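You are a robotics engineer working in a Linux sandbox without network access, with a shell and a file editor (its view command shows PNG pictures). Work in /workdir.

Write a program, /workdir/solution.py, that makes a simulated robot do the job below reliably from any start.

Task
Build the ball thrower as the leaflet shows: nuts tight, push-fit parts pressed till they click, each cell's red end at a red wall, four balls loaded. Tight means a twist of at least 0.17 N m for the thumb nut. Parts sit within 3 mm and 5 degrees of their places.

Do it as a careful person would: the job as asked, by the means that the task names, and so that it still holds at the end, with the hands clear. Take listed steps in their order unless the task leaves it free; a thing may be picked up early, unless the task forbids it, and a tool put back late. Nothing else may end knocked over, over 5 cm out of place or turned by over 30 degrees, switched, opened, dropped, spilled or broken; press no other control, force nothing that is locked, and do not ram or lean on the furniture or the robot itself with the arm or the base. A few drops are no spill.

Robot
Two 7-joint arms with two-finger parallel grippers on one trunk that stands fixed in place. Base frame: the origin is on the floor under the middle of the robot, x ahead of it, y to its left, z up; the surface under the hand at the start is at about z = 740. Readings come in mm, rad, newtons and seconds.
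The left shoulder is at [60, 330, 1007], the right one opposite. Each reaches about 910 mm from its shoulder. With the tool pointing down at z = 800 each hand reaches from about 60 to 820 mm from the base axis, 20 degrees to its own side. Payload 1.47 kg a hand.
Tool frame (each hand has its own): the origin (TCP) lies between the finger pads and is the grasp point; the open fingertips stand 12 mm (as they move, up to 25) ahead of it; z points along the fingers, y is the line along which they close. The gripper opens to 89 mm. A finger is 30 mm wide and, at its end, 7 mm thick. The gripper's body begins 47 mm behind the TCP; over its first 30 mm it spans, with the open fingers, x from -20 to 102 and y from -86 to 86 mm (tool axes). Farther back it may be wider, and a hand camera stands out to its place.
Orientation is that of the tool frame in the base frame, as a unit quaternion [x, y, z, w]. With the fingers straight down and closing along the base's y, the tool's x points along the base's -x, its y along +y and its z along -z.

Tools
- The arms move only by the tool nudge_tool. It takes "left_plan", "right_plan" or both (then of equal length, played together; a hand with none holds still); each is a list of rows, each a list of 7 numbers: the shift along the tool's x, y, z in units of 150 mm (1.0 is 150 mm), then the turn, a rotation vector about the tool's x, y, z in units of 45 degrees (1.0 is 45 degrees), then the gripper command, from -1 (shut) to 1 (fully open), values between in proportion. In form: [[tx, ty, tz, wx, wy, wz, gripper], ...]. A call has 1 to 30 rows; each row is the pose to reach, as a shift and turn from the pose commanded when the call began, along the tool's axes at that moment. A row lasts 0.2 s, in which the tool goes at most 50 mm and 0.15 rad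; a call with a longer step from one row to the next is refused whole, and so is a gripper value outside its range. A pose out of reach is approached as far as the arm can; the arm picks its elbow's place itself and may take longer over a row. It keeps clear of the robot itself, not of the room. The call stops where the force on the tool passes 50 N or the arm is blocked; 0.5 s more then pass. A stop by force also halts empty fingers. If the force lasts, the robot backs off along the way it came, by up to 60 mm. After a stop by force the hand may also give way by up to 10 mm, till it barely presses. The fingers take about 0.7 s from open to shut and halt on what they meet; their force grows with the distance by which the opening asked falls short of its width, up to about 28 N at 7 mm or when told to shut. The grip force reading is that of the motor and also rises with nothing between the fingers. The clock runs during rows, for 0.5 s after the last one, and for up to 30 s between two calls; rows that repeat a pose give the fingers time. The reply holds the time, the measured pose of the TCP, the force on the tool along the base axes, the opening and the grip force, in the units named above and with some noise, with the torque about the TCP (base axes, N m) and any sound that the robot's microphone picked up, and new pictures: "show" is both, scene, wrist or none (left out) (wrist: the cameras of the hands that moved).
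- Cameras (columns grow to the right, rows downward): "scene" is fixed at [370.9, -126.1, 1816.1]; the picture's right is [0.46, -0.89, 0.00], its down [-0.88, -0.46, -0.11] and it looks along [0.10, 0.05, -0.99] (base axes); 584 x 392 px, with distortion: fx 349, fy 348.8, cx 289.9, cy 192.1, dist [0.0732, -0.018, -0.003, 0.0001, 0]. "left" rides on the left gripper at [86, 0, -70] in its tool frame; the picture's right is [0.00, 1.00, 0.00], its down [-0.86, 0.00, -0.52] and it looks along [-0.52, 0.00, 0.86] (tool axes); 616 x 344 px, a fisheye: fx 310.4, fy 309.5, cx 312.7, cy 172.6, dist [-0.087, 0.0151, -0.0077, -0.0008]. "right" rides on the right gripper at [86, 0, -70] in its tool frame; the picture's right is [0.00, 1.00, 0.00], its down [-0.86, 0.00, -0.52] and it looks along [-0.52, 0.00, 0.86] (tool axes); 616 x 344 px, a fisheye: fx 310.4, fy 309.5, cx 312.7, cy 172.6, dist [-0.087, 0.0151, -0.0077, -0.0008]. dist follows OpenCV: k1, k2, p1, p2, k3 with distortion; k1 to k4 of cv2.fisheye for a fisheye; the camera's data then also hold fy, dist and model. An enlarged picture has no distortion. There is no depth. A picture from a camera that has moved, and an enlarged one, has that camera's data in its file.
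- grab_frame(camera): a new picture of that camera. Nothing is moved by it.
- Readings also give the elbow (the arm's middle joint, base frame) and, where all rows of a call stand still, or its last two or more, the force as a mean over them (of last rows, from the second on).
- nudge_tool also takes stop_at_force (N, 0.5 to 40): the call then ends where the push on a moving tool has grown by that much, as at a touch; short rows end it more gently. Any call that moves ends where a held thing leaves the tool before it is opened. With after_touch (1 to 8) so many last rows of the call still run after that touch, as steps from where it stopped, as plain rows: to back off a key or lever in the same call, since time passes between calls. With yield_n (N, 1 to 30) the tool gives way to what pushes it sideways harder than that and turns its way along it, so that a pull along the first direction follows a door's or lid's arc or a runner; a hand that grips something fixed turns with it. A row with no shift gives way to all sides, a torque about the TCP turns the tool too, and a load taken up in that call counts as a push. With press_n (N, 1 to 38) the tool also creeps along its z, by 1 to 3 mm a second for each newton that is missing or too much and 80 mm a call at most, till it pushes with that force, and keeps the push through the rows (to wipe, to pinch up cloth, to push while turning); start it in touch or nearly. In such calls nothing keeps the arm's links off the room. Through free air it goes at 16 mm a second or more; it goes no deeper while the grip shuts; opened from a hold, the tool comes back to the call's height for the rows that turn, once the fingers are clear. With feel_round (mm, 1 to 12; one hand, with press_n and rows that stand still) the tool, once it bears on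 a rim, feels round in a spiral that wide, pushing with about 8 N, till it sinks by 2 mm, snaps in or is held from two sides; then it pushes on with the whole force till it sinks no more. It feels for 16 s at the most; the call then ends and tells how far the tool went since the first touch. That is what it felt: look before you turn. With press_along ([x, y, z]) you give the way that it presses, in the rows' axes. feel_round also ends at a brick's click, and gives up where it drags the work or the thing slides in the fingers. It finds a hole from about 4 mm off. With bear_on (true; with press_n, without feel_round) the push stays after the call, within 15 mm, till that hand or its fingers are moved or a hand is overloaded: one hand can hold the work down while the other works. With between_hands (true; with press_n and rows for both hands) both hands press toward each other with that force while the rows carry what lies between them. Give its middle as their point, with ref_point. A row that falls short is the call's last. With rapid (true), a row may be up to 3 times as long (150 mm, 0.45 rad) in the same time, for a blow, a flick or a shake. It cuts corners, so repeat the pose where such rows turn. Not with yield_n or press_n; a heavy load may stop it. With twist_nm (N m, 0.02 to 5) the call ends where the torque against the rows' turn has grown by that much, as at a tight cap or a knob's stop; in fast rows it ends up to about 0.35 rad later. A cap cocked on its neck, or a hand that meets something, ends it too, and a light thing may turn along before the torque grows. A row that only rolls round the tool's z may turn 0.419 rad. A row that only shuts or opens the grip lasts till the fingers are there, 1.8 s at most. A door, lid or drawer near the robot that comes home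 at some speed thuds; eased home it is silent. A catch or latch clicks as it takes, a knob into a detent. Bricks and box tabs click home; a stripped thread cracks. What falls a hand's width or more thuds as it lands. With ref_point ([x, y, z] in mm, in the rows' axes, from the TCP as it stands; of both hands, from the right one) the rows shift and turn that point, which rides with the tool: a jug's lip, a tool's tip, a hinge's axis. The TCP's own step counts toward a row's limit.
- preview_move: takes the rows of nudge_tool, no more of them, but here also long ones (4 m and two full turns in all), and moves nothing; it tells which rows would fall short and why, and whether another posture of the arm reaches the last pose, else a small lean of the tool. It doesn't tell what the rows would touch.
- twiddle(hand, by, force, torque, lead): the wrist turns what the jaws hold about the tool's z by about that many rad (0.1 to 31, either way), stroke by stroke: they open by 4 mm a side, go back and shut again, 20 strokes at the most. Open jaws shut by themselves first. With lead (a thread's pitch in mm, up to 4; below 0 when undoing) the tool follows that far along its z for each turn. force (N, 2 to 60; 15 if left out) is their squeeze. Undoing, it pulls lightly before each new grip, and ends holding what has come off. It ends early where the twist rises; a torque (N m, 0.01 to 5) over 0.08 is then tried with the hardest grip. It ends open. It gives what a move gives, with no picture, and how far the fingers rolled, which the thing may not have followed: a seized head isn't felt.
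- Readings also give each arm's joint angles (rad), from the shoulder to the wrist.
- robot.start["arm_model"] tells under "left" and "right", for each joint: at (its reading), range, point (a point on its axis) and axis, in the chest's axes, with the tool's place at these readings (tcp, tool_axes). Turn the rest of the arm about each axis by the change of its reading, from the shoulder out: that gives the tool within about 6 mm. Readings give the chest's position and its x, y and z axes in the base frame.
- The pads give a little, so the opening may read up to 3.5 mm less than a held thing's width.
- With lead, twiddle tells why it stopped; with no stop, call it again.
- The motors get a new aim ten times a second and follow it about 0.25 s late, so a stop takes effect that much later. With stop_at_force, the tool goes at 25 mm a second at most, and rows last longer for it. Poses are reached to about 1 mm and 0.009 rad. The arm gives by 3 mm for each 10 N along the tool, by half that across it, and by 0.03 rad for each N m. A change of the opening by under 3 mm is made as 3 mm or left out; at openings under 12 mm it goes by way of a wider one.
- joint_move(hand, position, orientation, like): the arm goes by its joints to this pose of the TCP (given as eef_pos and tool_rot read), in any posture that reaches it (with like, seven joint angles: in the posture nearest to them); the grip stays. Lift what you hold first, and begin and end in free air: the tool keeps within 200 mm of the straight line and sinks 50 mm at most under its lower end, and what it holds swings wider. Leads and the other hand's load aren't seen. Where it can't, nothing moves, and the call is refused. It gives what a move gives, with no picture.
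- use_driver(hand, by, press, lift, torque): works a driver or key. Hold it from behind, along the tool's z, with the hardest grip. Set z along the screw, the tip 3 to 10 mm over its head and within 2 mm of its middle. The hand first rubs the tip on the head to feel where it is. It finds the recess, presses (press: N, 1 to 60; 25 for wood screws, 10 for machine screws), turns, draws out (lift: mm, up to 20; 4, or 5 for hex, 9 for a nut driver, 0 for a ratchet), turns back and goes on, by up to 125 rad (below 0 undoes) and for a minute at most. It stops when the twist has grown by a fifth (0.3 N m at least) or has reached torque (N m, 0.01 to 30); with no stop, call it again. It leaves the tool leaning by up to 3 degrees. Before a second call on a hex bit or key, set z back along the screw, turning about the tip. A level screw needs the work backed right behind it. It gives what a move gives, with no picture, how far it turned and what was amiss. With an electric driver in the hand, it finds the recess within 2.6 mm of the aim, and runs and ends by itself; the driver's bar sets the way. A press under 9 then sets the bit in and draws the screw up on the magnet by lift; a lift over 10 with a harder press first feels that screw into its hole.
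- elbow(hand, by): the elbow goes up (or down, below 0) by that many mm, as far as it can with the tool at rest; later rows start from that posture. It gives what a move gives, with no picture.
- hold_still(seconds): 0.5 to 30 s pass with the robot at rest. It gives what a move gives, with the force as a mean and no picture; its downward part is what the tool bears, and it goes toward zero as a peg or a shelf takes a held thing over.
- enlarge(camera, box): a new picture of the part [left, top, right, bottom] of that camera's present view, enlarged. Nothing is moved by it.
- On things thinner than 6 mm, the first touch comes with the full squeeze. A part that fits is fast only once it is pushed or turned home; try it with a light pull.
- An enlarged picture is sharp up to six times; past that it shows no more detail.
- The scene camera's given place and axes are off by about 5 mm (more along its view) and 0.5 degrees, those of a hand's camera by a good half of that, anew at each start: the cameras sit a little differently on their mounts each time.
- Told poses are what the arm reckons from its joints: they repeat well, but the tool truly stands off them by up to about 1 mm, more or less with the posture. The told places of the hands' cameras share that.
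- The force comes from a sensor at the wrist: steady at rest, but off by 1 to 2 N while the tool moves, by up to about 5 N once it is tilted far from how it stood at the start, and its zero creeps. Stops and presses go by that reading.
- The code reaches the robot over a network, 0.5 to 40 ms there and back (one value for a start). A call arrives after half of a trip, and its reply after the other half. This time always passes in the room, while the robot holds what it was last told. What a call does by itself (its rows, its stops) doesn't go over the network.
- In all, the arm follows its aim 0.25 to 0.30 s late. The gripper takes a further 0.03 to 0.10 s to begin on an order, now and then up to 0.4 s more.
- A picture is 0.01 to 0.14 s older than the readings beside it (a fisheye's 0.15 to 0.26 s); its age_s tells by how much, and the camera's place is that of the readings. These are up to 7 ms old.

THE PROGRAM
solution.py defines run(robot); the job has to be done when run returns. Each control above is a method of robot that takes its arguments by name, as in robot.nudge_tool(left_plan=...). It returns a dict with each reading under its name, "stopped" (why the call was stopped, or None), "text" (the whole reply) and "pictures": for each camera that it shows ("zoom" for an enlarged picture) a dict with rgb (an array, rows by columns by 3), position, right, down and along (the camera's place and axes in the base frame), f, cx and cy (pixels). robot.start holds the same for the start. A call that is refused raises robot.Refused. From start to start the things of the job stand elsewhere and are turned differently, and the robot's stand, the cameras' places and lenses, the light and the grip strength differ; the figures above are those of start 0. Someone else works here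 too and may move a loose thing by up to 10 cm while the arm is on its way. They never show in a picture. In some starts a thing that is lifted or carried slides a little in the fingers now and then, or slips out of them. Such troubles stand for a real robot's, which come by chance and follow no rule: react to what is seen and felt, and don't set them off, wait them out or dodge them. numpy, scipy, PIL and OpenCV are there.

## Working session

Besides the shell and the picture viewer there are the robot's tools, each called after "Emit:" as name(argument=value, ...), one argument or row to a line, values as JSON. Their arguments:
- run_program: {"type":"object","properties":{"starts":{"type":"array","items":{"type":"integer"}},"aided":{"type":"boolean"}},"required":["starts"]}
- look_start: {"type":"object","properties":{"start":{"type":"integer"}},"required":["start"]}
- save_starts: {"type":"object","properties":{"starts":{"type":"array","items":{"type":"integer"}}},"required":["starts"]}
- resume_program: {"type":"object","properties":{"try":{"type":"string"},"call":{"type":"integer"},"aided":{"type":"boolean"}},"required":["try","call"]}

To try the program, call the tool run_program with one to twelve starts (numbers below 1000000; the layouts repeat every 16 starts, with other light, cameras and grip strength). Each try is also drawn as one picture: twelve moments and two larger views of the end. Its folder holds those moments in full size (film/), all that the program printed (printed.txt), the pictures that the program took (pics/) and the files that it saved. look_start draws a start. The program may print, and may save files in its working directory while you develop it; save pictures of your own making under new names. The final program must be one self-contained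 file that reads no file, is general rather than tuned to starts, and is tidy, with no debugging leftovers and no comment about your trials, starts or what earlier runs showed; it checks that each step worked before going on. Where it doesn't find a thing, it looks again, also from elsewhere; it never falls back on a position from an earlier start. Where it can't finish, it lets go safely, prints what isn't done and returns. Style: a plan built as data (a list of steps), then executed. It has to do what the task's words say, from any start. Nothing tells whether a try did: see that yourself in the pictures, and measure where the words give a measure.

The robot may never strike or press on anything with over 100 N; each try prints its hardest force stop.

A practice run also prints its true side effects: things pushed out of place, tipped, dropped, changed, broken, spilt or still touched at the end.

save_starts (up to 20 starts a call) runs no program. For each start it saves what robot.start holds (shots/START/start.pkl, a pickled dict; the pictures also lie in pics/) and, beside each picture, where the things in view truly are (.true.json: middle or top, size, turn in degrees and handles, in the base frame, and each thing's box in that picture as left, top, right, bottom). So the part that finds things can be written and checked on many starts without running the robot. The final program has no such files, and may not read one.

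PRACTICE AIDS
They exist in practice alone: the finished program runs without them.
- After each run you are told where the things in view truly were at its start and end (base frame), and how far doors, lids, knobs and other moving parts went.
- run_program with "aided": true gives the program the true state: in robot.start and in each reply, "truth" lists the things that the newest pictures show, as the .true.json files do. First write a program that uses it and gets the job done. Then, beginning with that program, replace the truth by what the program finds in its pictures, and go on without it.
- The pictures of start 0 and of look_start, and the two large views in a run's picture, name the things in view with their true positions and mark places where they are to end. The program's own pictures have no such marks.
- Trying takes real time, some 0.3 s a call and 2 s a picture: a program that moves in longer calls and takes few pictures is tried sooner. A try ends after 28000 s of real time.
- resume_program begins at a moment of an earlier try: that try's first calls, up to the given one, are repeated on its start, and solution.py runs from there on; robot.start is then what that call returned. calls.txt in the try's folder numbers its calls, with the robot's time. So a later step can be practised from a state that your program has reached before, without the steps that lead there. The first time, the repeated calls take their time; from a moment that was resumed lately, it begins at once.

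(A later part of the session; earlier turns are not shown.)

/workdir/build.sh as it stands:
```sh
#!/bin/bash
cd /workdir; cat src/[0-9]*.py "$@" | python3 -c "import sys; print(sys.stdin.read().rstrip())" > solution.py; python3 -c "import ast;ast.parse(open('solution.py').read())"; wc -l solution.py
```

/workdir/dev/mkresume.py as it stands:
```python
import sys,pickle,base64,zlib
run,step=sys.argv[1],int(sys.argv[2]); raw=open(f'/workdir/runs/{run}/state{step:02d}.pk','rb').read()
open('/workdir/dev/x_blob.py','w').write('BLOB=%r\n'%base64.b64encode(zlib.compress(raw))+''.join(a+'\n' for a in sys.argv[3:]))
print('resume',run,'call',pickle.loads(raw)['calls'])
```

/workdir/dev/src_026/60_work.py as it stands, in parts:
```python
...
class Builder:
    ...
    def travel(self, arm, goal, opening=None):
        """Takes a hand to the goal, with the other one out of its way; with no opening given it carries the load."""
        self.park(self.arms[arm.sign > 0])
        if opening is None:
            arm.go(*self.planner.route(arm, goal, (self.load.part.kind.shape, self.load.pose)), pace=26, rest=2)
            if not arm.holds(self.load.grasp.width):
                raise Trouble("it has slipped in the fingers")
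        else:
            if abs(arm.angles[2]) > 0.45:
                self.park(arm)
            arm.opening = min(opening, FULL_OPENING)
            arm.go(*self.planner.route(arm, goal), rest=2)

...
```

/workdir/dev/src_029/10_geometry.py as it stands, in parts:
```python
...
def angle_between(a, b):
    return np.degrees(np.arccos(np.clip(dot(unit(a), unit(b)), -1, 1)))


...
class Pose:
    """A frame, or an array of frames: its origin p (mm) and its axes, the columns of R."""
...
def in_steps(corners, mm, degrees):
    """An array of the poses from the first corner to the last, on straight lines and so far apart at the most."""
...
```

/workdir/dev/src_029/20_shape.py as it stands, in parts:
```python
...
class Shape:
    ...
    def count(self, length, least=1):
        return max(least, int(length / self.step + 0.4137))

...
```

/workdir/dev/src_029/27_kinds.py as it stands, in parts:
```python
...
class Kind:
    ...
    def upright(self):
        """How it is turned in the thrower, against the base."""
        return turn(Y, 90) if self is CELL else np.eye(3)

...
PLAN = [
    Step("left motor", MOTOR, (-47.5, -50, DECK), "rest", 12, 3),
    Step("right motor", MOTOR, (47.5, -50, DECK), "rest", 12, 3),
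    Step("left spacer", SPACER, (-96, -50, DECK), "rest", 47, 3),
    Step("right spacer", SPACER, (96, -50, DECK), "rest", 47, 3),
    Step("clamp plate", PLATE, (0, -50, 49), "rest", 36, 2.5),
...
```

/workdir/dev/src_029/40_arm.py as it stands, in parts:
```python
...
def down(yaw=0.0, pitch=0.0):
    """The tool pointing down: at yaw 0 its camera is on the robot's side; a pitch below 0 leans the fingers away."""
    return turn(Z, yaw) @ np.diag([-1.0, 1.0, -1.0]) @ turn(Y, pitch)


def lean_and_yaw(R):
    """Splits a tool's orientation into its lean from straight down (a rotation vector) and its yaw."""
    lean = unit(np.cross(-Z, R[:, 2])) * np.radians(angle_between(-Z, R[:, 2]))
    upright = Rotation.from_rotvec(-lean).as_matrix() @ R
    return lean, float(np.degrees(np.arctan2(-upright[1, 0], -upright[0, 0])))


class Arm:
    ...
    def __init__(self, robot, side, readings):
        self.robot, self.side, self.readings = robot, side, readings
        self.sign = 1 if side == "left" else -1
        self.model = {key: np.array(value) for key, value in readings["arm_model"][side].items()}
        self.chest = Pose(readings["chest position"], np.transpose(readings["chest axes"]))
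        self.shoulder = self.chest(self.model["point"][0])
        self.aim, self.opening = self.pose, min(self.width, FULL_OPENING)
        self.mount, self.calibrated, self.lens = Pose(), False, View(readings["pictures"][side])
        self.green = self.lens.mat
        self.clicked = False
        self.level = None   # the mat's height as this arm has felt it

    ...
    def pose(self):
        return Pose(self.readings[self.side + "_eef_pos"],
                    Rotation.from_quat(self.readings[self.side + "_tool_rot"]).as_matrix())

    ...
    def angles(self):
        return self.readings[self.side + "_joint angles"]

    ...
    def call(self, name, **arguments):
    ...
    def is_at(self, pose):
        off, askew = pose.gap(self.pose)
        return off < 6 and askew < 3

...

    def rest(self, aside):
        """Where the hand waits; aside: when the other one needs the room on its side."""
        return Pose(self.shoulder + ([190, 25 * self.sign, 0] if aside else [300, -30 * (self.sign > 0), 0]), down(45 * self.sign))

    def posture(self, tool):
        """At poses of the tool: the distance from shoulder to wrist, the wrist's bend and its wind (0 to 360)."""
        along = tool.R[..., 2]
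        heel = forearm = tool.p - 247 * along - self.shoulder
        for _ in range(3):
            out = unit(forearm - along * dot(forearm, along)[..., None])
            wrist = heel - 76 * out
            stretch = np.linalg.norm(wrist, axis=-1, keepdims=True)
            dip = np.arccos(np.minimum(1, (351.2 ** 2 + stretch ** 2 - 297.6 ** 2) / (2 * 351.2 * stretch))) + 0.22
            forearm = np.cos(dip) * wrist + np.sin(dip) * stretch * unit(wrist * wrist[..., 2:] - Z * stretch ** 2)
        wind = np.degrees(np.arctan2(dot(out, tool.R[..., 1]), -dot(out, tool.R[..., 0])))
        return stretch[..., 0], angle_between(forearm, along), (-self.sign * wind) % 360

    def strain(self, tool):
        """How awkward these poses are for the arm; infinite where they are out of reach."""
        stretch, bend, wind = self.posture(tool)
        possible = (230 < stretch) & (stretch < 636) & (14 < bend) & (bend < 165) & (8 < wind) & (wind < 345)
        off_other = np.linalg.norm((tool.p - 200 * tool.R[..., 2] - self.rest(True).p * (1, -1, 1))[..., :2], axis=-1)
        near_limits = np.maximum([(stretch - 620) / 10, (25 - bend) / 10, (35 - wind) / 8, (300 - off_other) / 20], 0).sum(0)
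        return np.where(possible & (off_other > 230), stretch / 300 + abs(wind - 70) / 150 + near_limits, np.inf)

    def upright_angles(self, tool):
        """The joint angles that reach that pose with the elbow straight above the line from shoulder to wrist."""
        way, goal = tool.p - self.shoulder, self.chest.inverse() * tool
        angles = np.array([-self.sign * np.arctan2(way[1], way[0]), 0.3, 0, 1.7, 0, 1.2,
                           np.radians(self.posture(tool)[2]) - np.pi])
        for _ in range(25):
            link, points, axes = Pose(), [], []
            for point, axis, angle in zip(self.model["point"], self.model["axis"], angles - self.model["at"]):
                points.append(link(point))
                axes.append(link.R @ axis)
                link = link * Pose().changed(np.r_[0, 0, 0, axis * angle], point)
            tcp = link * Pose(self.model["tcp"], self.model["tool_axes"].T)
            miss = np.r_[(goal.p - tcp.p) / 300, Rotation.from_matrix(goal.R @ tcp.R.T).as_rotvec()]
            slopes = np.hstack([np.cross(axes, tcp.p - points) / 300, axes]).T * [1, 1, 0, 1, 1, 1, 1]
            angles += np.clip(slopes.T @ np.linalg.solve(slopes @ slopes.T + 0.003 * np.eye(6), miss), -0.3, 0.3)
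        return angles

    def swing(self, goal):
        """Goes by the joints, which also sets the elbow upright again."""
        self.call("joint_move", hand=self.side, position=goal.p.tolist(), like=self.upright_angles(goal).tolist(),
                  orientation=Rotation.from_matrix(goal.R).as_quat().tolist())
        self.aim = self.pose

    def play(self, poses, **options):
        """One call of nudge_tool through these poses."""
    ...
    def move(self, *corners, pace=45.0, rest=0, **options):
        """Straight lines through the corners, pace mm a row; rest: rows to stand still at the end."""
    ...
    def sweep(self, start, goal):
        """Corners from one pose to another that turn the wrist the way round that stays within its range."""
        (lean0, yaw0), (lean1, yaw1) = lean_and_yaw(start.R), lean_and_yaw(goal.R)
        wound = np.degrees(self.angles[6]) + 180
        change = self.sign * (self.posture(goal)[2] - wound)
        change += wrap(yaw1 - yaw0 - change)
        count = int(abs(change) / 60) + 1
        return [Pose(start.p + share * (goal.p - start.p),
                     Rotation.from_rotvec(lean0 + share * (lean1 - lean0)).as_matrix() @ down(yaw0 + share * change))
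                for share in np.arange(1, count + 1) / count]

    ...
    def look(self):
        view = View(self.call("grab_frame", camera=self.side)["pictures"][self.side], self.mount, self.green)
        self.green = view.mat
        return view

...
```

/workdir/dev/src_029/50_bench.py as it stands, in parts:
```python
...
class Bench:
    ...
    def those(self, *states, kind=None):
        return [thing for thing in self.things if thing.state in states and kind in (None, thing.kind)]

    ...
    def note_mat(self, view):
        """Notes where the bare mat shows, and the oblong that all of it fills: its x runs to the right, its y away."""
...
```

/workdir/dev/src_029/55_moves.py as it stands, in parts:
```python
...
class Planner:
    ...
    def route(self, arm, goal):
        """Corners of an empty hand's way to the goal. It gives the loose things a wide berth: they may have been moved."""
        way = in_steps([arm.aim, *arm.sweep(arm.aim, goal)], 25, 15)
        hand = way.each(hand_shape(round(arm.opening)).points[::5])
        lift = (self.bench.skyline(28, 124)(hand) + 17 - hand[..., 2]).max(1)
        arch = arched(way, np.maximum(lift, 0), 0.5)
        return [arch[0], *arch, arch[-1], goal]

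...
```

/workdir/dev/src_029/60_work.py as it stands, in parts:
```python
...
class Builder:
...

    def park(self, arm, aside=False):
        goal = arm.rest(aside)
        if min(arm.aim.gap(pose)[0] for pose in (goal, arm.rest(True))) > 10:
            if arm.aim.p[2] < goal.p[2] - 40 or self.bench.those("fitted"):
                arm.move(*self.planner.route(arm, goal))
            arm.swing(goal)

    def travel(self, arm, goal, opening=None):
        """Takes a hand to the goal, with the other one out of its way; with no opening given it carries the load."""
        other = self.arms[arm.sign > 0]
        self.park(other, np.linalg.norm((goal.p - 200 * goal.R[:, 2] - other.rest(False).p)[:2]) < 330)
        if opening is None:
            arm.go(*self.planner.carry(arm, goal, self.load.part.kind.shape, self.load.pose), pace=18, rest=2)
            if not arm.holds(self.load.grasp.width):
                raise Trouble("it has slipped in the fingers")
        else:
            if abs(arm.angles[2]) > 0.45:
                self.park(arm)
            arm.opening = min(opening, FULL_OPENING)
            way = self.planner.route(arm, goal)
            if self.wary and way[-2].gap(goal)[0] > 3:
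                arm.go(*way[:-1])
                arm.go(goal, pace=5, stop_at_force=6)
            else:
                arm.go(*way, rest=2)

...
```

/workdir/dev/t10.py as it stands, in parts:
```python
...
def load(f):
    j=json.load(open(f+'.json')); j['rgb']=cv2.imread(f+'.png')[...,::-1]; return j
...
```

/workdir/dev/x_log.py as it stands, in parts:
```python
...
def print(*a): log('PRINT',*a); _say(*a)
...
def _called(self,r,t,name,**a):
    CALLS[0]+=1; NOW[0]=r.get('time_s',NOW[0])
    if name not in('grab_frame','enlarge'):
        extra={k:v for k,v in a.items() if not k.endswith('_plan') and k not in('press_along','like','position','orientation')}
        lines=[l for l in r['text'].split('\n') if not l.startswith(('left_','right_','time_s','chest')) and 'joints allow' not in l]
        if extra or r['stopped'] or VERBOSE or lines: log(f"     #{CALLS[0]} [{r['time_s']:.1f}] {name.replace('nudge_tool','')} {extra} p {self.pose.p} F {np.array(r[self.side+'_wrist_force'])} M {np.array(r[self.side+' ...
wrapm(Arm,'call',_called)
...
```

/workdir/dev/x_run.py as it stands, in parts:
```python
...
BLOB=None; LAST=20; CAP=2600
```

View /tmp/leafs.png

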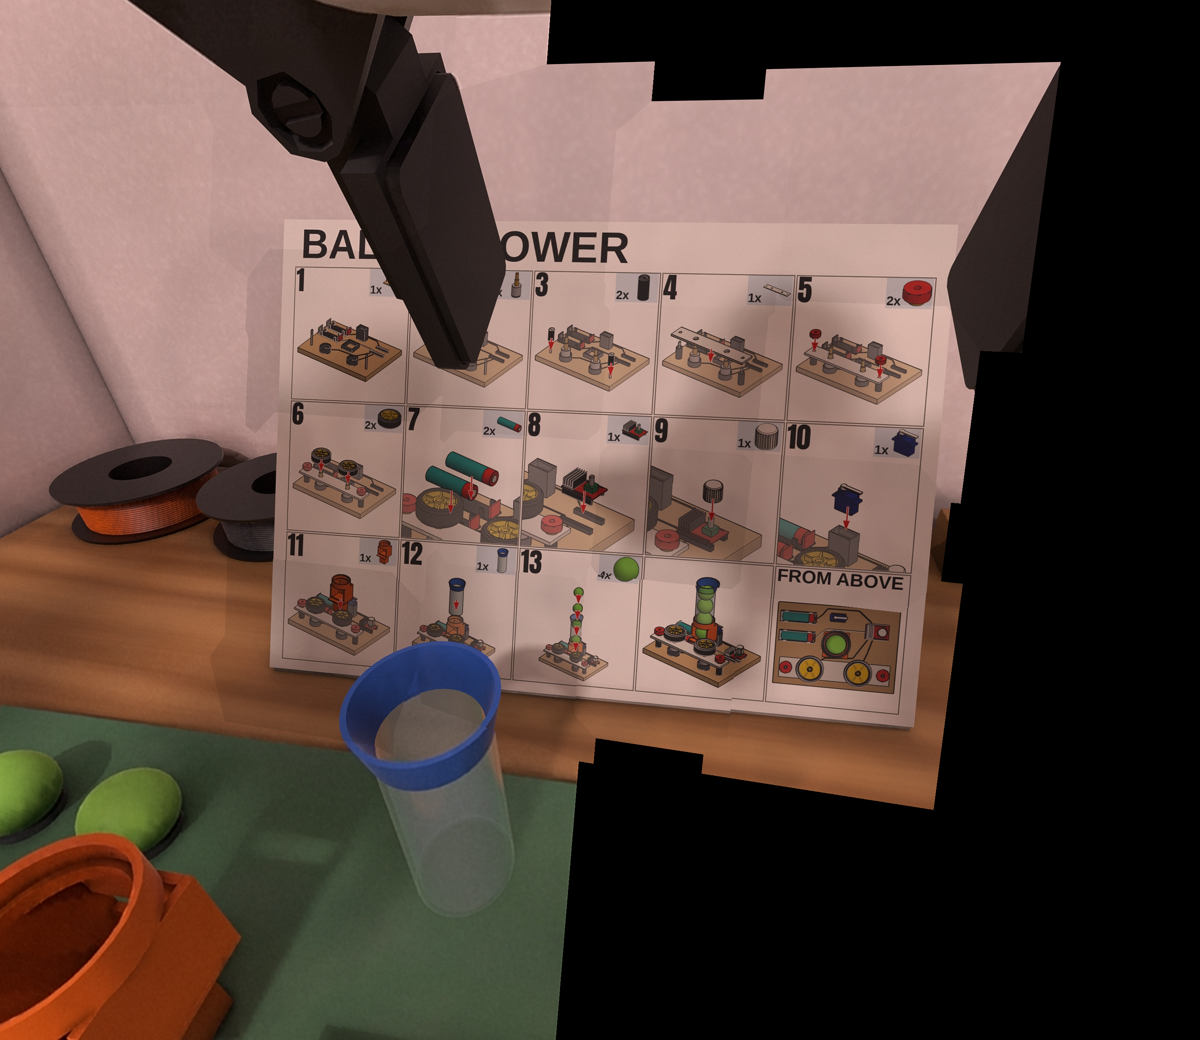

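```bash
cd /workdir; sed -n 185,204p runs/029_start11/log.txt | cut -c1-200; export OMP_NUM_THREADS=1; python3 - <<'E'
import pickle,glob,numpy as np
np.set_printoptions(precision=2,suppress=True,linewidth=200)
for run in ('029_start11','029_start8'):
  for f in sorted(glob.glob(f'/workdir/runs/{run}/state*.pk')):
    r=pickle.load(open(f,'rb'))['readings']
    print(f[-20:],*[f"{np.array(r[s+'_eef_pos']).round()} elbow {np.array(r[s+'_elbow']).round()} {np.array(r[s+'_joint angles'])}" for s in ('left',)])
E
```

```text
=== 6 right thumb nut after call 216 t=356.1 real 571
  plan left cost 3.7 lean 0,0 w 25 from [-282.02  -52.48    0.17] up [-0. -0.  1.] cpu 0.1
  #219 [365.4] looked round left eye [-213.69 -100.1   123.08] missing [] cpu 0.0 level 748.4
  #220 located thumb nut [-282.27  -51.7     0.21] flat True sup 0.75
     #221 [367.6]  {'stop_at_force': 6} p [456.3 213.7 776.8] F [ 0.7 -0.1  0.3] M [ 0.01  0.1  -0.01] w 39.1 | 
  [368.5] picked w 24.5 in hand vs plan [0.01 0.35 0.46 0.02 0.06 0.08] sup 0.66
     #225 [371.8] joint_move {'hand': 'right'} p [ 249.7 -355.3 1007.3] F [ 0.2 -0.3  0.3] M [0.06 0.03 0.  ] w 49.7 | 
  #228 base [ 0.58 -0.7   0.06] camera dz -0.0 sup 0.40 0.40 level 748.4
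  #228 load moved [-0.29 -0.28  0.    0.7   0.05  0.01] sup [0.69] w 24.5
     #229 [381.9]  {'stop_at_force': 4.0} p [ 472.4 -165.4  844.2] F [0.6 0.1 0. ] M [ 0.    0.07 -0.01] w 24.5 | 
     #230 [383.9]  {'stop_at_force': 4.0} p [ 472.  -165.4  836.7] F [ 0.9 -0.1  0.5] M [0.06 0.1  0.  ] w 24.5 | stopped in row 8 (left hand): touch
      touch at [ 0.32 -0.27  6.15 -0.09 -0.24 -0.13]
     #231 [385.9]  {'press_n': 1, 'yield_n': 1.5} p [ 472.  -165.4  836.7] F [ 1.3 -0.4  0.6] M [0.05 0.11 0.01] w 24.5 | 
      pressed to [ 0.32 -0.27  6.15 -0.09 -0.24 -0.13]
  inserted True clicked False off [ 0.32 -0.27  6.15 -0.09 -0.24 -0.13]
  #234 base [-0.22 -0.44 -0.08] camera dz 0.4 sup 0.49 0.49 level 748.4
  #234 [388.3] inspect fitted [ 0.46 -0.31  6.21 -0.14  0.41 -0.  ] sup 0.70 (1.07) match 0.97 view 1.00
     #235 [393.8]  {} p [382.4 203.9 976.6] F [0.6 0.1 0. ] M [ 0.    0.07 -0.01] w 33.1 | the left forearm leant on something, up to 37 N / hardest press of base, trunk or arm so far: 36 N / stops so
     #236 [394.9] joint_move {'hand': 'left'} p [ 359.4  300.8 1007.3] F [ 0.5 -0.1 -0.1] M [ 0.03  0.06 -0.01] w 33.1 | hardest press of base, trunk or arm so far: 36 N / stops so far: 1
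     #237 [399.7]  {} p [ 471.7 -164.7  858.9] F [ 0.4 -0.1  0.5] M [0.03 0.05 0.  ] w 33.6 | hardest press of base, trunk or arm so far: 36 N / stops so far: 1
9_start11/state00.pk [483. 168. 931.] elbow [ 105.  312. 1301.] [ 0.22 -0.01  0.14  2.16  0.    0.99 -1.99]
9_start11/state01.pk [469. -28. 840.] elbow [ 203.  248. 1255.] [ 0.41  0.42  0.34  1.9  -0.18  0.86 -1.74]
9_start11/state02.pk [ 250.  355. 1006.] elbow [-170.  308. 1194.] [-0.1  -1.07 -0.02  2.69 -0.02  1.51 -2.47]
9_start11/state03.pk [468.  20. 838.] elbow [ 193.  278. 1268.] [ 0.2   0.34  0.47  2.05 -0.21  0.79 -1.78]
9_start11/state04.pk [ 250.  355. 1007.] elbow [-170.  308. 1195.] [-0.1  -1.06 -0.02  2.69 -0.02  1.52 -2.47]
9_start11/state05.pk [ 250.  355. 1007.] elbow [-170.  308. 1195.] [-0.1  -1.06 -0.02  2.69 -0.02  1.52 -2.47]
9_start11/state06.pk [464.  26. 863.] elbow [ 152.  251. 1279.] [ 0.76  0.24 -0.13  2.05  0.05  0.84  1.8 ]
9_start11/state07.pk [ 360.  300. 1008.] elbow [ -64.  345. 1277.] [ 0.12 -0.61 -0.01  2.47 -0.01  1.28 -2.25]
9_start11/state08.pk [ 360.  300. 1008.] elbow [ -64.  345. 1277.] [ 0.12 -0.61 -0.01  2.47 -0.01  1.28 -2.25]
9_start11/state09.pk [ 360.  300. 1008.] elbow [ -64.  345. 1277.] [ 0.12 -0.61 -0.01  2.47 -0.01  1.28 -2.25]
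9_start11/state10.pk [522.  10. 844.] elbow [ 231.  270. 1243.] [ 0.21  0.49  0.45  1.8  -0.25  0.92 -1.85]
9_start11/state11.pk [ 360.  300. 1007.] elbow [ -63.  345. 1277.] [ 0.12 -0.61 -0.01  2.47 -0.01  1.28 -2.25]
9_start11/state12.pk [ 360.  300. 1007.] elbow [ -63.  345. 1277.] [ 0.12 -0.61 -0.01  2.47 -0.01  1.28 -2.25]
9_start11/state13.pk [ 360.  300. 1007.] elbow [ -63.  345. 1277.] [ 0.12 -0.61 -0.01  2.47 -0.01  1.28 -2.25]
9_start11/state14.pk [ 360.  300. 1007.] elbow [ -63.  345. 1277.] [ 0.12 -0.61 -0.01  2.47 -0.01  1.28 -2.25]
9_start11/state15.pk [ 360.  300. 1007.] elbow [ -63.  345. 1278.] [ 0.11 -0.61 -0.01  2.47 -0.01  1.28 -2.25]
9_start11/state16.pk [ 360.  300. 1007.] elbow [ -63.  345. 1278.] [ 0.12 -0.61 -0.01  2.47 -0.01  1.28 -2.25]
9_start11/state17.pk [ 360.  300. 1007.] elbow [ -64.  345. 1277.] [ 0.12 -0.61 -0.01  2.47 -0.01  1.28 -2.25]
9_start11/state18.pk [ 359.  300. 1007.] elbow [ -65.  348. 1277.] [ 0.13 -0.62 -0.03  2.48 -0.01  1.28 -2.25]
9_start11/state19.pk [ 360.  300. 1007.] elbow [ -64.  345. 1277.] [ 0.11 -0.61 -0.01  2.47 -0.    1.28 -2.25]
29_start8/state00.pk [ 360.  300. 1007.] elbow [ -63.  346. 1277.] [ 0.12 -0.61 -0.02  2.47 -0.01  1.28 -2.25]
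29_start8/state01.pk [563. 154. 839.] elbow [ 215.  310. 1260.] [ 0.01  0.38  0.35  1.96 -0.17  0.83 -1.92]
29_start8/state02.pk [560.  58. 840.] elbow [ 238.  283. 1240.] [ 0.15  0.5   0.4   1.78 -0.25  0.9  -1.72]
29_start8/state03.pk [565. 202. 838.] elbow [ 208.  322. 1265.] [-0.06  0.35  0.33  2.   -0.15  0.81 -1.77]
29_start8/state04.pk [558.  10. 838.] elbow [ 252.  267. 1225.] [ 0.21  0.58  0.44  1.68 -0.29  0.94 -1.64]
29_start8/state05.pk [ 250.  355. 1007.] elbow [-170.  308. 1195.] [-0.1  -1.07 -0.02  2.69 -0.02  1.52 -2.46]
29_start8/state06.pk [564. 202. 863.] elbow [ 188.  294. 1273.] [ 0.3   0.29 -0.05  1.99  0.02  0.86  0.65]
29_start8/state07.pk [560.  11. 862.] elbow [ 215.  220. 1236.] [ 0.64  0.52 -0.08  1.65  0.05  0.98  0.54]
29_start8/state08.pk [ 250.  355. 1007.] elbow [-170.  308. 1194.] [-0.1  -1.07 -0.02  2.69 -0.02  1.51 -2.46]
29_start8/state09.pk [ 250.  355. 1007.] elbow [-170.  308. 1194.] [-0.1  -1.07 -0.02  2.69 -0.02  1.51 -2.46]
29_start8/state10.pk [627. 186. 832.] elbow [ 259.  356. 1227.] [-0.27  0.58  0.54  1.76 -0.15  0.85 -1.32]
29_start8/state11.pk [666. 182. 831.] elbow [ 280.  303. 1205.] [ 0.07  0.67  0.22  1.51 -0.16  0.97 -1.28]
29_start8/state12.pk [ 360.  299. 1007.] elbow [ -64.  341. 1277.] [ 0.09 -0.61  0.01  2.47  0.    1.28 -2.26]
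29_start8/state13.pk [ 360.  299. 1007.] elbow [ -64.  341. 1277.] [ 0.09 -0.61  0.01  2.47  0.    1.28 -2.26]
29_start8/state14.pk [667. 104. 870.] elbow [ 285.  277. 1194.] [ 0.17  0.72  0.27  1.32 -0.19  1.12 -1.16]
29_start8/state15.pk [612. 106. 925.] elbow [ 243.  301. 1240.] [ 0.03  0.51  0.45  1.53 -0.23  1.17 -1.83]
29_start8/state16.pk [ 614.  105. 1034.] elbow [ 235.  292. 1245.] [ 0.09  0.48  0.42  1.24 -0.19  1.47 -1.87]
29_start8/state17.pk [ 557.  105. 1010.] elbow [  88.  311. 1303.] [ 0.28 -0.07  0.2   2.17 -0.39  0.6  -2.39]
29_start8/state18.pk [ 557.  105. 1010.] elbow [  90.  313. 1303.] [ 0.39 -0.06  0.09  2.16 -0.4   0.61 -2.38]
29_start8/state19.pk [ 557.  106. 1010.] elbow [  89.  313. 1303.] [ 0.4  -0.07  0.08  2.17 -0.41  0.6  -2.37]
```

```bash
cd /workdir; python3 dev/mkresume.py 029_start11 6; cat > dev/x_elbow.py <<'E'
def run(robot):
    import zlib
    S=pickle.loads(zlib.decompress(base64.b64decode(BLOB)))
    robot.start={**S['readings'],**robot.start,'pictures':{k:{**v,'rgb':np.zeros((344,616,3),np.uint8)} for k,v in S['lens'].items()}}
    if 'left_eef_pos' not in robot.start: return
    b=Builder(robot); be=b.bench; P=lambda p:None if p is None else Pose(*p)
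    be.level=S['level']; be.bare=np.unpackbits(S['bare'])[:be.bare.size].reshape(be.bare.shape)>0; be.mat,be.mat_size=P(S['mat'][0]),S['mat'][1]
    for t,(s,p,f,k,h) in zip(be.things,S['things']): t.state,t.pose,t.flat,t.step,t.home=s,P(p),f,None if k is None else PLAN[k],h
    arm=b.arms[0]; arm.call('hold_still',seconds=0.5); arm.aim=arm.pose
    def show(tag=''): _say(tag,arm.pose.p.round(),'yaw',round(lean_and_yaw(arm.pose.R)[1]),'elbow',np.array(arm.readings['left_elbow']).round(),np.array(arm.angles))
    show('start')
    way=list(in_steps([arm.aim,*b.planner.route(arm,arm.rest(False))],45,8))[1:]
    for k in range(0,len(way),2):
        r=arm.play(way[k:k+2]); show(k)
        if r['stopped'] or arm.readings['left_elbow'][1]>440: break
    arm.swing(arm.rest(False)); show('swung')
    for name,corners in (('out',[(456,214,900),(472,-165,900),(360,300,1007)]),('far',[(700,250,900),(500,-100,1000),(460,300,900),(360,300,1007)])):
        way=list(in_steps([arm.aim,*(Pose(c,down(45)) for c in corners)],25,8))[1:]
        for k in range(0,len(way),4):
            r=arm.play(way[k:k+4]); show(name)
            if r['stopped'] or arm.readings['left_elbow'][1]>440: break
        arm.swing(arm.rest(False)); show('swung')
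E
./build.sh dev/x_log.py dev/x_run.py dev/x_blob.py dev/x_elbow.py
```

```text
resume 029_start11 call 216
2359 solution.py
```

Emit:
resume_program(
  try="029_start11",
  call=234,
)

```text
start 11: the program ran to its end; ended at 439 s after 38 calls; force stops 0; side effects: none; picture: runs/030_start11/film.png
truly, at the start (base frame, mm): thrower base middle [522.0, -74.0, 781.0], turned -88.0 degrees; clamp plate middle [564.0, -242.0, 760.0], turned 2.0 degrees; motor middle [521.0, 96.0, 781.0], turned -88.0 degrees; spacer middle [456.0, 94.0, 764.0], turned -88.0 degrees; motor middle [519.0, 156.0, 781.0], turned -88.0 degrees; spacer middle [454.0, 149.0, 764.0], turned -88.0 degrees; practice ball middle [596.0, 249.0, 768.0], turned -88.0 degrees; practice ball middle [598.0, 179.0, 768.0], turned -88.0 degrees; practice ball middle [666.0, 252.0, 768.0], turned -88.0 degrees; practice ball middle [668.0, 182.0, 768.0], turned -88.0 degrees; thumb nut middle [457.0, 214.0, 755.0], turned -88.0 degrees; flywheel middle [686.0, -313.0, 759.0], turned -88.0 degrees; lithium cell middle [479.0, -405.0, 757.0], turned -88.0 degrees; thumb nut middle [455.0, 274.0, 755.0], turned -88.0 degrees; flywheel middle [689.0, -403.0, 759.0], turned -88.0 degrees; lithium cell middle [534.0, -403.0, 757.0], turned -88.0 degrees
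truly, at the end (base frame, mm): thrower base middle [519.0, -67.0, 781.0], turned -87.0 degrees; clamp plate middle [469.0, -69.0, 800.0], turned 92.0 degrees; motor middle [467.0, -22.0, 799.0], turned -102.0 degrees; spacer middle [472.0, -165.0, 782.0], turned -110.0 degrees; motor middle [471.0, -117.0, 799.0], turned -109.0 degrees; spacer middle [465.0, 27.0, 782.0], turned -99.0 degrees; practice ball middle [596.0, 249.0, 768.0], turned -88.0 degrees; practice ball middle [598.0, 179.0, 768.0], turned -88.0 degrees; practice ball middle [666.0, 252.0, 768.0], turned -88.0 degrees; practice ball middle [668.0, 182.0, 768.0], turned -88.0 degrees; thumb nut middle [473.0, -165.0, 816.0], turned -130.0 degrees; flywheel middle [686.0, -313.0, 759.0], turned -88.0 degrees; lithium cell middle [479.0, -405.0, 757.0], turned -88.0 degrees; thumb nut middle [464.0, 27.0, 810.0], turned -170.0 degrees; flywheel middle [689.0, -403.0, 759.0], turned -88.0 degrees; lithium cell middle [534.0, -403.0, 757.0], turned -88.0 degrees
13  2.33  0.01  0.89 -2.02]
out [460.  96. 900.] yaw 45 elbow [ 123.  298. 1296.] [ 0.3   0.06  0.24  2.17 -0.02  0.91 -1.81]
out [465.   1. 900.] yaw 45 elbow [ 166.  268. 1278.] [ 0.41  0.25  0.3   1.94 -0.09  0.97 -1.61]
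out [469. -94. 900.] yaw 45 elbow [ 205.  224. 1244.] [ 0.54  0.48  0.32  1.62 -0.17  1.07 -1.45]
out [ 466. -142.  906.] yaw 45 elbow [ 217.  198. 1223.] [ 0.61  0.59  0.33  1.44 -0.2   1.14 -1.38]
out [444. -49. 927.] yaw 45 elbow [ 167.  257. 1275.] [ 0.46  0.28  0.35  1.82 -0.11  1.06 -1.5 ]
out [422.  44. 948.] yaw 45 elbow [  98.  299. 1300.] [ 0.35 -0.01  0.32  2.11  0.    1.04 -1.69]
out [399. 138. 970.] yaw 45 elbow [  28.  328. 1303.] [ 0.29 -0.27  0.21  2.31  0.07  1.1  -1.89]
out [377. 230. 991.] yaw 45 elbow [ -30.  348. 1290.] [ 0.23 -0.49  0.06  2.43  0.03  1.2  -2.08]
out [ 360.  300. 1007.] yaw 45 elbow [ -63.  355. 1277.] [ 0.18 -0.61 -0.06  2.47 -0.04  1.28 -2.22]
swung [ 360.  299. 1007.] yaw 45 elbow [ -63.  346. 1277.] [ 0.12 -0.61 -0.02  2.47 -0.01  1.28 -2.24]
far [450. 287. 980.] yaw 45 elbow [  34.  335. 1303.] [ 0.14 -0.27 -0.03  2.28 -0.01  1.13 -2.24]
far [541. 274. 950.] yaw 45 elbow [ 131.  321. 1296.] [ 0.14  0.07 -0.03  2.01  0.    1.07 -2.24]
far [633. 260. 921.] yaw 45 elbow [ 220.  309. 1257.] [ 0.13  0.4  -0.02  1.65  0.01  1.09 -2.24]
far [688. 230. 906.] yaw 45 elbow [ 272.  296. 1213.] [ 0.16  0.63  0.    1.34 -0.    1.18 -2.2 ]
far [642. 147. 929.] yaw 45 elbow [ 241.  277. 1237.] [ 0.27  0.51  0.04  1.46 -0.02  1.17 -2.04]
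far [594.  66. 953.] yaw 45 elbow [ 218.  260. 1249.] [ 0.39  0.44  0.09  1.49 -0.04  1.21 -1.87]
far [547. -18. 976.] yaw 45 elbow [ 207.  239. 1249.] [ 0.51  0.44  0.14  1.43 -0.07  1.27 -1.7 ]
far [ 500. -100. 1000.] yaw 45 elbow [ 205.  209. 1237.] [ 0.64  0.51  0.19  1.26 -0.1   1.38 -1.53]
far [490.  -5. 976.] yaw 45 elbow [ 163.  263. 1278.] [ 0.51  0.25  0.18  1.71 -0.04  1.19 -1.67]
far [481.  88. 953.] yaw 45 elbow [ 123.  296. 1296.] [ 0.4   0.07  0.12  2.01 -0.01  1.07 -1.83]
far [472. 182. 929.] yaw 45 elbow [  91.  318. 1303.] [ 0.3  -0.07  0.04  2.23  0.01  0.98 -2.02]
far [462. 277. 906.] yaw 45 elbow [  73.  331. 1304.] [ 0.21 -0.13 -0.08  2.37 -0.01  0.9  -2.22]
far [410. 300. 953.] yaw 45 elbow [   0.  352. 1298.] [ 0.24 -0.39 -0.14  2.47 -0.06  1.06 -2.22]
far [ 360.  300. 1007.] yaw 45 elbow [ -62.  365. 1276.] [ 0.24 -0.62 -0.11  2.47 -0.07  1.28 -2.19]
swung [ 360.  300. 1007.] yaw 45 elbow [ -64.  344. 1277.] [ 0.11 -0.61 -0.01  2.47 -0.01  1.28 -2.25]
```

```bash
cd /workdir; head -16 runs/030_start11/printed.txt; sed -n 218,236p runs/029_start11/calls.txt
```

```text
start [ 472. -165.  871.] yaw 17 elbow [ 209.  156. 1197.] [ 0.85  0.7   0.04  1.32 -0.04  1.13 -1.94]
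0 [ 472. -165.  875.] yaw 17 elbow [ 208.  157. 1198.] [ 0.85  0.69  0.04  1.32 -0.04  1.14 -1.94]
2 [ 462. -119.  886.] yaw 20 elbow [ 190.  189. 1234.] [ 0.81  0.53  0.04  1.56 -0.03  1.07 -1.93]
4 [449. -73. 898.] yaw 23 elbow [ 168.  221. 1262.] [ 0.78  0.36  0.03  1.77 -0.02  1.01 -1.92]
6 [439. -26. 912.] yaw 25 elbow [ 145.  251. 1281.] [ 0.74  0.23  0.02  1.92 -0.01  1.   -1.93]
8 [427.  20. 926.] yaw 28 elbow [ 118.  281. 1295.] [ 0.7   0.08  0.    2.07 -0.01  1.   -1.94]
10 [416.  68. 940.] yaw 31 elbow [  89.  309. 1302.] [ 0.67 -0.06 -0.03  2.19 -0.01  1.02 -1.96]
12 [405. 114. 952.] yaw 34 elbow [  59.  335. 1305.] [ 0.63 -0.19 -0.06  2.29 -0.02  1.04 -1.97]
14 [393. 160. 967.] yaw 37 elbow [  31.  361. 1302.] [ 0.63 -0.32 -0.14  2.36 -0.06  1.1  -1.98]
16 [382. 203. 976.] yaw 39 elbow [  -1.  370. 1296.] [ 0.5  -0.42 -0.1   2.42 -0.06  1.15 -2.03]
swung [ 361.  299. 1008.] yaw 45 elbow [ -64.  344. 1277.] [ 0.11 -0.61 -0.01  2.47 -0.    1.28 -2.25]
out [414. 251. 946.] yaw 45 elbow [  13.  334. 1301.] [ 0.15 -0.34  0.06  2.44  0.02  1.03 -2.15]
out [457. 191. 899.] yaw 45 elbow [  88.  317. 1303.] [ 0.2  -0.07  0.13  2.33  0.01  0.89 -2.02]
out [460.  96. 900.] yaw 45 elbow [ 123.  298. 1296.] [ 0.3   0.06  0.24  2.17 -0.02  0.91 -1.81]
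out [465.   1. 900.] yaw 45 elbow [ 166.  268. 1278.] [ 0.41  0.25  0.3   1.94 -0.09  0.97 -1.61]
out [469. -94. 900.] yaw 45 elbow [ 205.  224. 1244.] [ 0.54  0.48  0.32  1.62 -0.17  1.07 -1.45]
218 365.4 s nudge_tool
219 365.4 s grab_frame
220 365.5 s enlarge
221 367.6 s nudge_tool
222 368.5 s nudge_tool
223 368.5 s enlarge
224 370.9 s nudge_tool
225 371.8 s joint_move
226 378.4 s nudge_tool
227 380.8 s nudge_tool
228 380.8 s enlarge
229 381.9 s nudge_tool
230 383.9 s nudge_tool
231 385.9 s nudge_tool
232 386.8 s nudge_tool
233 388.3 s nudge_tool
234 388.4 s enlarge
235 393.8 s nudge_tool
236 394.9 s joint_move
```

View /workdir/runs/030_start11/film.png

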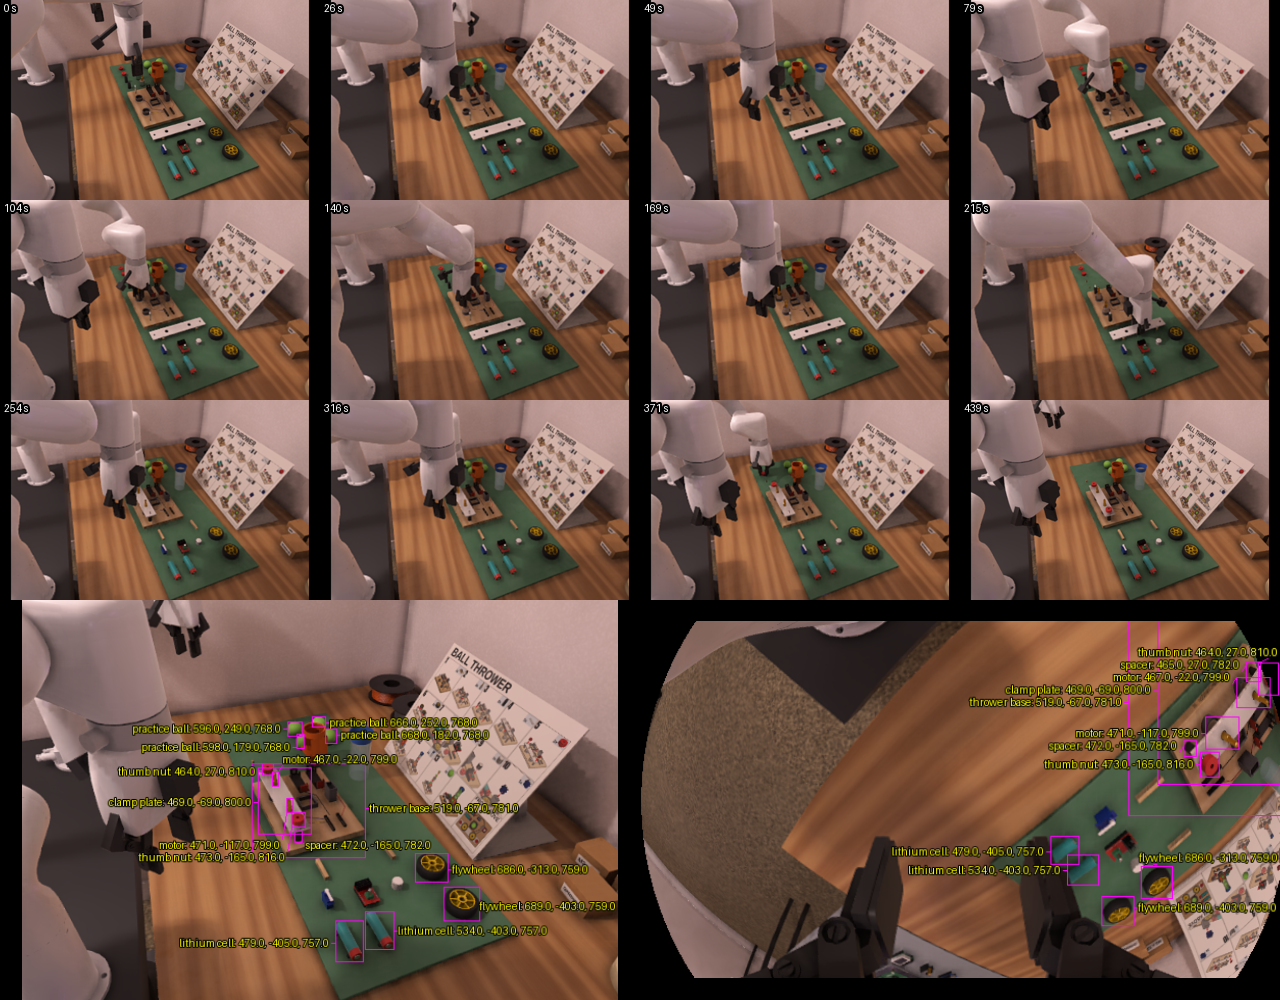

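```bash
cd /workdir; grep -c leant runs/030_start11/log.txt; grep leant runs/030_start11/log.txt | cut -c1-200; python3 - <<'E'
def sub(f,a,b,n=1):
    s=open(f).read(); assert s.count(a)==n,(f,a,s.count(a)); open(f,'w').write(s.replace(a,b))
sub('src/40_arm.py','''        self.shoulder = self.chest(self.model["point"][0])
''','''        self.shoulder = self.chest(self.model["point"][0])
        # The hand waits at rest. It comes and goes by the gate, so that the elbow never swings out to the side.
        self.rest = Pose(self.shoulder + (190, 25 * self.sign, 0), down(45 * self.sign))
        self.gate = Pose(self.shoulder + (420, -20 * self.sign, 0), self.rest.R)
''')
s=open('src/40_arm.py').read(); i=s.index('    def rest(self'); j=s.index('    def posture(')
open('src/40_arm.py','w').write(s[:i]+s[j:])
sub('src/40_arm.py','''        """At poses of the tool: the distance from shoulder to wrist, the wrist's bend and its wind (0 to 360)."""
''','''        """The wrist's wind (0 to 360), bend and distance from the shoulder, and how far the elbow is behind that."""
''')
sub('src/40_arm.py','''        return stretch[..., 0], angle_between(forearm, along), (-self.sign * wind) % 360
''','''        behind = 351.2 * np.cos(np.arcsin(wrist[..., 2:] / stretch) - dip + 0.22)[..., 0] - np.hypot(wrist[..., 0], wrist[..., 1])
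        return (-self.sign * wind) % 360, angle_between(forearm, along), stretch[..., 0], behind
''')
sub('src/40_arm.py','stretch, bend, wind = self.posture(tool)','wind, bend, stretch, behind = self.posture(tool)')
sub('src/40_arm.py','self.rest(True).p','self.rest.p')
sub('src/40_arm.py','''[(stretch - 620) / 10, (25 - bend) / 10, (35 - wind) / 8, (300 - off_other) / 20], 0).sum(0)''','''[(stretch - 620) / 10, (25 - bend) / 10, (35 - wind) / 8, (behind - 10) / 8,
                                  (300 - off_other) / 20], 0).sum(0)''')
sub('src/40_arm.py','self.posture(tool)[2]','self.posture(tool)[0]')
sub('src/40_arm.py','self.posture(goal)[2]','self.posture(goal)[0]')
s=open('src/60_work.py').read(); i=s.index('    def park(self'); j=s.index('    def travel(')
open('src/60_work.py','w').write(s[:i]+'''    def withdraw(self, arm):
        """Takes a hand to its gate, and sets the elbow upright."""
        if not arm.is_at(arm.rest) and (arm.aim.p[2] < arm.gate.p[2] - 40 or self.bench.those("fitted")):
            arm.move(*self.planner.route(arm, arm.gate))
        arm.swing(arm.gate)

    def park(self, arm):
        if not arm.is_at(arm.rest):
            self.withdraw(arm)
            arm.swing(arm.rest)

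'''+s[j:])
sub('src/60_work.py','''        other = self.arms[arm.sign > 0]
        self.park(other, np.linalg.norm((goal.p - 200 * goal.R[:, 2] - other.rest(False).p)[:2]) < 330)
''','''        self.park(self.arms[arm.sign > 0])
''')
sub('src/60_work.py','''            if abs(arm.angles[2]) > 0.45:
                self.park(arm)
''','''            if arm.is_at(arm.rest) or abs(arm.angles[2]) > 0.45:
                self.withdraw(arm)
''')
sub('src/60_work.py','''            self.park(arm)
            bench.note_mat(arm.look())
''','''            self.withdraw(arm)
            bench.note_mat(arm.look())
''')
sub('dev/x_log.py','''        if extra or r['stopped']''','''        if self.side=='left' and r['left_elbow'][1]>345: lines.append(f"ELBOW {np.array(r['left_elbow'])} j1 {self.angles[0]}")
        if extra or r['stopped']''')
E
grep -n "posture\|\.rest" src/*.py | cut -c1-150; export OMP_NUM_THREADS=1; (python3 dev/t29.py 0 1 2 3 4 5 6 7 > /tmp/a.txt &); python3 dev/t29.py 8 9 10 11 12 13 14 15 > /tmp/b.txt; sleep 8; cat /tmp/a.txt /tmp/b.txt
```

```text
1
     #10 [399.6]  {} p [381.7 203.  975.9] F [ 0.7 -0.2  0.1] M [ 0.03  0.08 -0.01] w 33.1 | the left forearm leant on something, up to 45 N / hardest press of base, trunk or arm so far: 44 N / stops 
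src/20_shape.py:182:        return self.shape.hides(self.restored(points), self.restored(eye))
src/20_shape.py:185:        points, tangents, real = self.shape.outline(self.restored(eye))
src/40_arm.py:37:        self.rest = Pose(self.shoulder + (190, 25 * self.sign, 0), down(45 * self.sign))
src/40_arm.py:38:        self.gate = Pose(self.shoulder + (420, -20 * self.sign, 0), self.rest.R)
src/40_arm.py:81:    def posture(self, tool):
src/40_arm.py:97:        wind, bend, stretch, behind = self.posture(tool)
src/40_arm.py:99:        off_other = np.linalg.norm((tool.p - 200 * tool.R[..., 2] - self.rest.p * (1, -1, 1))[..., :2], axis=-1)
src/40_arm.py:108:                           np.radians(self.posture(tool)[0]) - np.pi])
src/40_arm.py:171:        change = self.sign * (self.posture(goal)[0] - wound)
src/60_work.py:33:        if not arm.is_at(arm.rest) and (arm.aim.p[2] < arm.gate.p[2] - 40 or self.bench.those("fitted")):
src/60_work.py:38:        if not arm.is_at(arm.rest):
src/60_work.py:40:            arm.swing(arm.rest)
src/60_work.py:50:            if arm.is_at(arm.rest) or abs(arm.angles[2]) > 0.45:
0 mot:L3.5 mot:L3.8 spa:L2.9 spa:R3.3 pla:R4.0 nut:L2.8 nut:L3.3 fly:R3.5 fly:R3.3 cel:R6.4/10,10 cel:R4.5 boa:R4.6 kno:R3.7 ser:R3.4 fee:L4.2 tub:L4.3 bal:L3.8 bal:L3.9 bal:L4.1 bal:L4.1 max 1.7s
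1 mot:L3.9 mot:L4.1 spa:L3.2 spa:L3.6 pla:R4.8 nut:L3.3 nut:L3.6 fly:R5.2 fly:R5.2/10,10 cel:R16.9/10,10>0@-199,-35+L6.4/10,10 cel:R14.0/10,10>0@-199,-35+L4.6 boa:R5.3 kno:R4.3 ser:R5.2/10,10 fee:L4.4 tub:L11.7/20,20>0@-203,-15+L3.7 bal:L4.3 bal:L4.3 bal:L5.3 bal:L5.5 max 7.0s
2 mot:L3.4 mot:L3.6 spa:L2.7 spa:L3.2 pla:L4.1 nut:L2.8 nut:L3.1 fly:R3.7 fly:R3.5 cel:R6.7/10,10 cel:R4.7 boa:R4.9 kno:R3.8 ser:R3.7 fee:L3.9 tub:L3.9 bal:L3.8 bal:L3.8 bal:L4.1 bal:L4.1 max 1.6s
3 mot:L3.6 mot:L3.9 spa:L3.1 spa:L3.4 pla:R4.4 nut:L3.1 nut:L3.4 fly:R3.7 fly:R3.5 cel:R6.7/10,10 cel:R4.7 boa:R4.8 kno:R3.8 ser:R3.7 fee:L4.1 tub:L5.4/10,10 bal:L4.0 bal:L4.1 bal:L4.3 bal:L4.3 max 1.6s
4 mot:L4.1 mot:L4.4 spa:L3.5 spa:R3.7 pla:R4.4 nut:L3.4 nut:L5.9/10,10 fly:R5.3/10,10 fly:R5.4/10,10 cel:R6.8/10,10 cel:R4.9 boa:R5.1 kno:R4.2 ser:R3.8 fee:L5.9/10,10 tub:R13.6/30,30>0@238,35+R3.9 bal:L7.6/10,10 bal:L7.6/10,10 bal:L8.0/10,10 bal:L8.0/10,10 max 1.5s
5 mot:L3.4 mot:L3.6 spa:L2.8 spa:L3.1 pla:L4.0 nut:L2.9 nut:L3.2 fly:R5.4 fly:R5.4/10,10 cel:L6.8/10,10 cel:L7.0/10,10 boa:R5.6 kno:R4.5 ser:L4.2 fee:L3.7 tub:L3.8 bal:L3.9 bal:L3.9 bal:L4.1 bal:L4.1 max 0.7s
6 mot:L3.7 mot:R3.8 spa:L3.1 spa:R3.2 pla:R3.9 nut:L3.0 nut:L4.6 fly:R3.4 fly:R3.2 cel:R6.3/10,10 cel:R4.4 boa:R4.5 kno:R3.6 ser:R3.3 fee:L4.4 tub:R5.2/10,10 bal:L4.0 bal:L4.1 bal:L4.2 bal:L4.3 max 1.5s
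7 mot:L4.0 mot:L4.2 spa:L3.4 spa:L3.7 pla:R4.9 nut:L3.4 nut:L3.7 fly:R4.2 fly:R4.5 cel:R18.9/20,20>0@-202,-28+L7.3/10,10 cel:R16.5/20,20>0@-202,-28+L5.7 boa:R5.4 kno:R4.3 ser:R5.2/10,10 fee:L4.4 tub:L12.3/20,20>0@-202,-20+L3.7 bal:L4.4 bal:L4.4 bal:L6.7/10,10 bal:L6.8/10,10 max 5.3s
8 mot:L3.9 mot:L4.0 spa:L3.2 spa:L3.5 pla:R5.2 nut:L3.3 nut:L3.6 fly:R6.0/10,10 fly:R5.6/10,10 cel:L8.3/10,10 cel:L15.4/30,30>0@-203,-28+L4.8 boa:R5.7 kno:R4.6 ser:L4.6 fee:L4.2 tub:L11.6/20,20>0@-203,-20+L3.6 bal:L4.2 bal:L4.3 bal:L6.4/10,10 bal:L6.5/10,10 max 2.4s
9 mot:L3.8 mot:L4.0 spa:L3.2 spa:L3.6 pla:R4.7 nut:L3.1 nut:L3.5 fly:R5.5/10,10 fly:R5.3/10,10 cel:R15.4/10,10>0@-203,-27+L6.3/10,10 cel:R9.0/10,10 boa:R5.3 kno:R4.4 ser:R4.7 fee:L4.4 tub:L6.2/10,10 bal:L4.1 bal:L4.2 bal:L4.4 bal:L4.4 max 8.2s
10 mot:L3.8 mot:L4.0 spa:L3.1 spa:L3.5 pla:R4.7 nut:L3.1 nut:L3.5 fly:R4.1 fly:R3.9 cel:R16.3/10,10>0@-202,-25+L6.3/10,10 cel:R8.8/10,10 boa:R5.2 kno:R4.2 ser:R4.1 fee:L4.3 tub:L6.3/10,10 bal:L4.2 bal:L4.2 bal:L4.4 bal:L4.4 max 8.1s
11 mot:L3.6 mot:R3.8 spa:L3.0 spa:R3.3 pla:R4.0 nut:L2.9 nut:L3.9 fly:R3.5 fly:R3.3 cel:R6.4/10,10 cel:R4.4 boa:R4.6 kno:R3.7 ser:R3.3 fee:L4.3 tub:L5.4/10,10 bal:L3.9 bal:L4.0 bal:L4.2 bal:L4.2 max 1.5s
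12 mot:L4.2 mot:L4.4 spa:L3.6 spa:R3.7 pla:R4.5 nut:L3.6 nut:L5.9/10,10 fly:R4.5 fly:R4.6 cel:R6.8/10,10 cel:R4.9 boa:R5.1 kno:R4.2 ser:R3.8 fee:L5.9/10,10 tub:R13.3/30,30>0@241,35+R3.7 bal:L7.6/10,10 bal:L7.6/10,10 bal:L8.0/10,10 bal:L8.2/10,10 max 1.5s
13 mot:L4.2 mot:L4.4 spa:L3.6 spa:L3.9 pla:R5.1 nut:L3.7 nut:L4.0 fly:R5.8/10,10 fly:R6.0/10,10 cel:R20.6/30,30>0@-202,-28+L7.5/10,10 cel:R17.9/30,30>0@-202,-28+L5.9 boa:R5.6 kno:R4.6 ser:L7.5/20,20 fee:L7.2/10,10 tub:L15.6/30,30>0@-202,-20+L5.2/10,10 bal:L6.6/10,10 bal:L6.6/10,10 bal:L8.5/20,20 bal:L8.6/20,20 max 2.9s
14 mot:L3.6 mot:L3.7 spa:L3.0 spa:L3.3 pla:L4.1 nut:L3.1 nut:L3.4 fly:R4.1 fly:R4.0 cel:L7.3/10,10 cel:L13.1/20,20>0@-204,-27+L4.4 boa:R5.3 kno:R4.3 ser:L4.5 fee:L3.9 tub:L5.2/10,10 bal:L4.0 bal:L4.0 bal:L4.2 bal:L4.2 max 0.9s
15 mot:L3.6 mot:L3.8 spa:L3.0 spa:L3.3 pla:R4.4 nut:L3.0 nut:L3.3 fly:R3.7 fly:R3.5 cel:R6.7/10,10 cel:R4.8 boa:R4.9 kno:R3.8 ser:R3.7 fee:L4.1 tub:L5.2/10,10 bal:L4.0 bal:L4.0 bal:L4.2 bal:L4.3 max 1.6s
```

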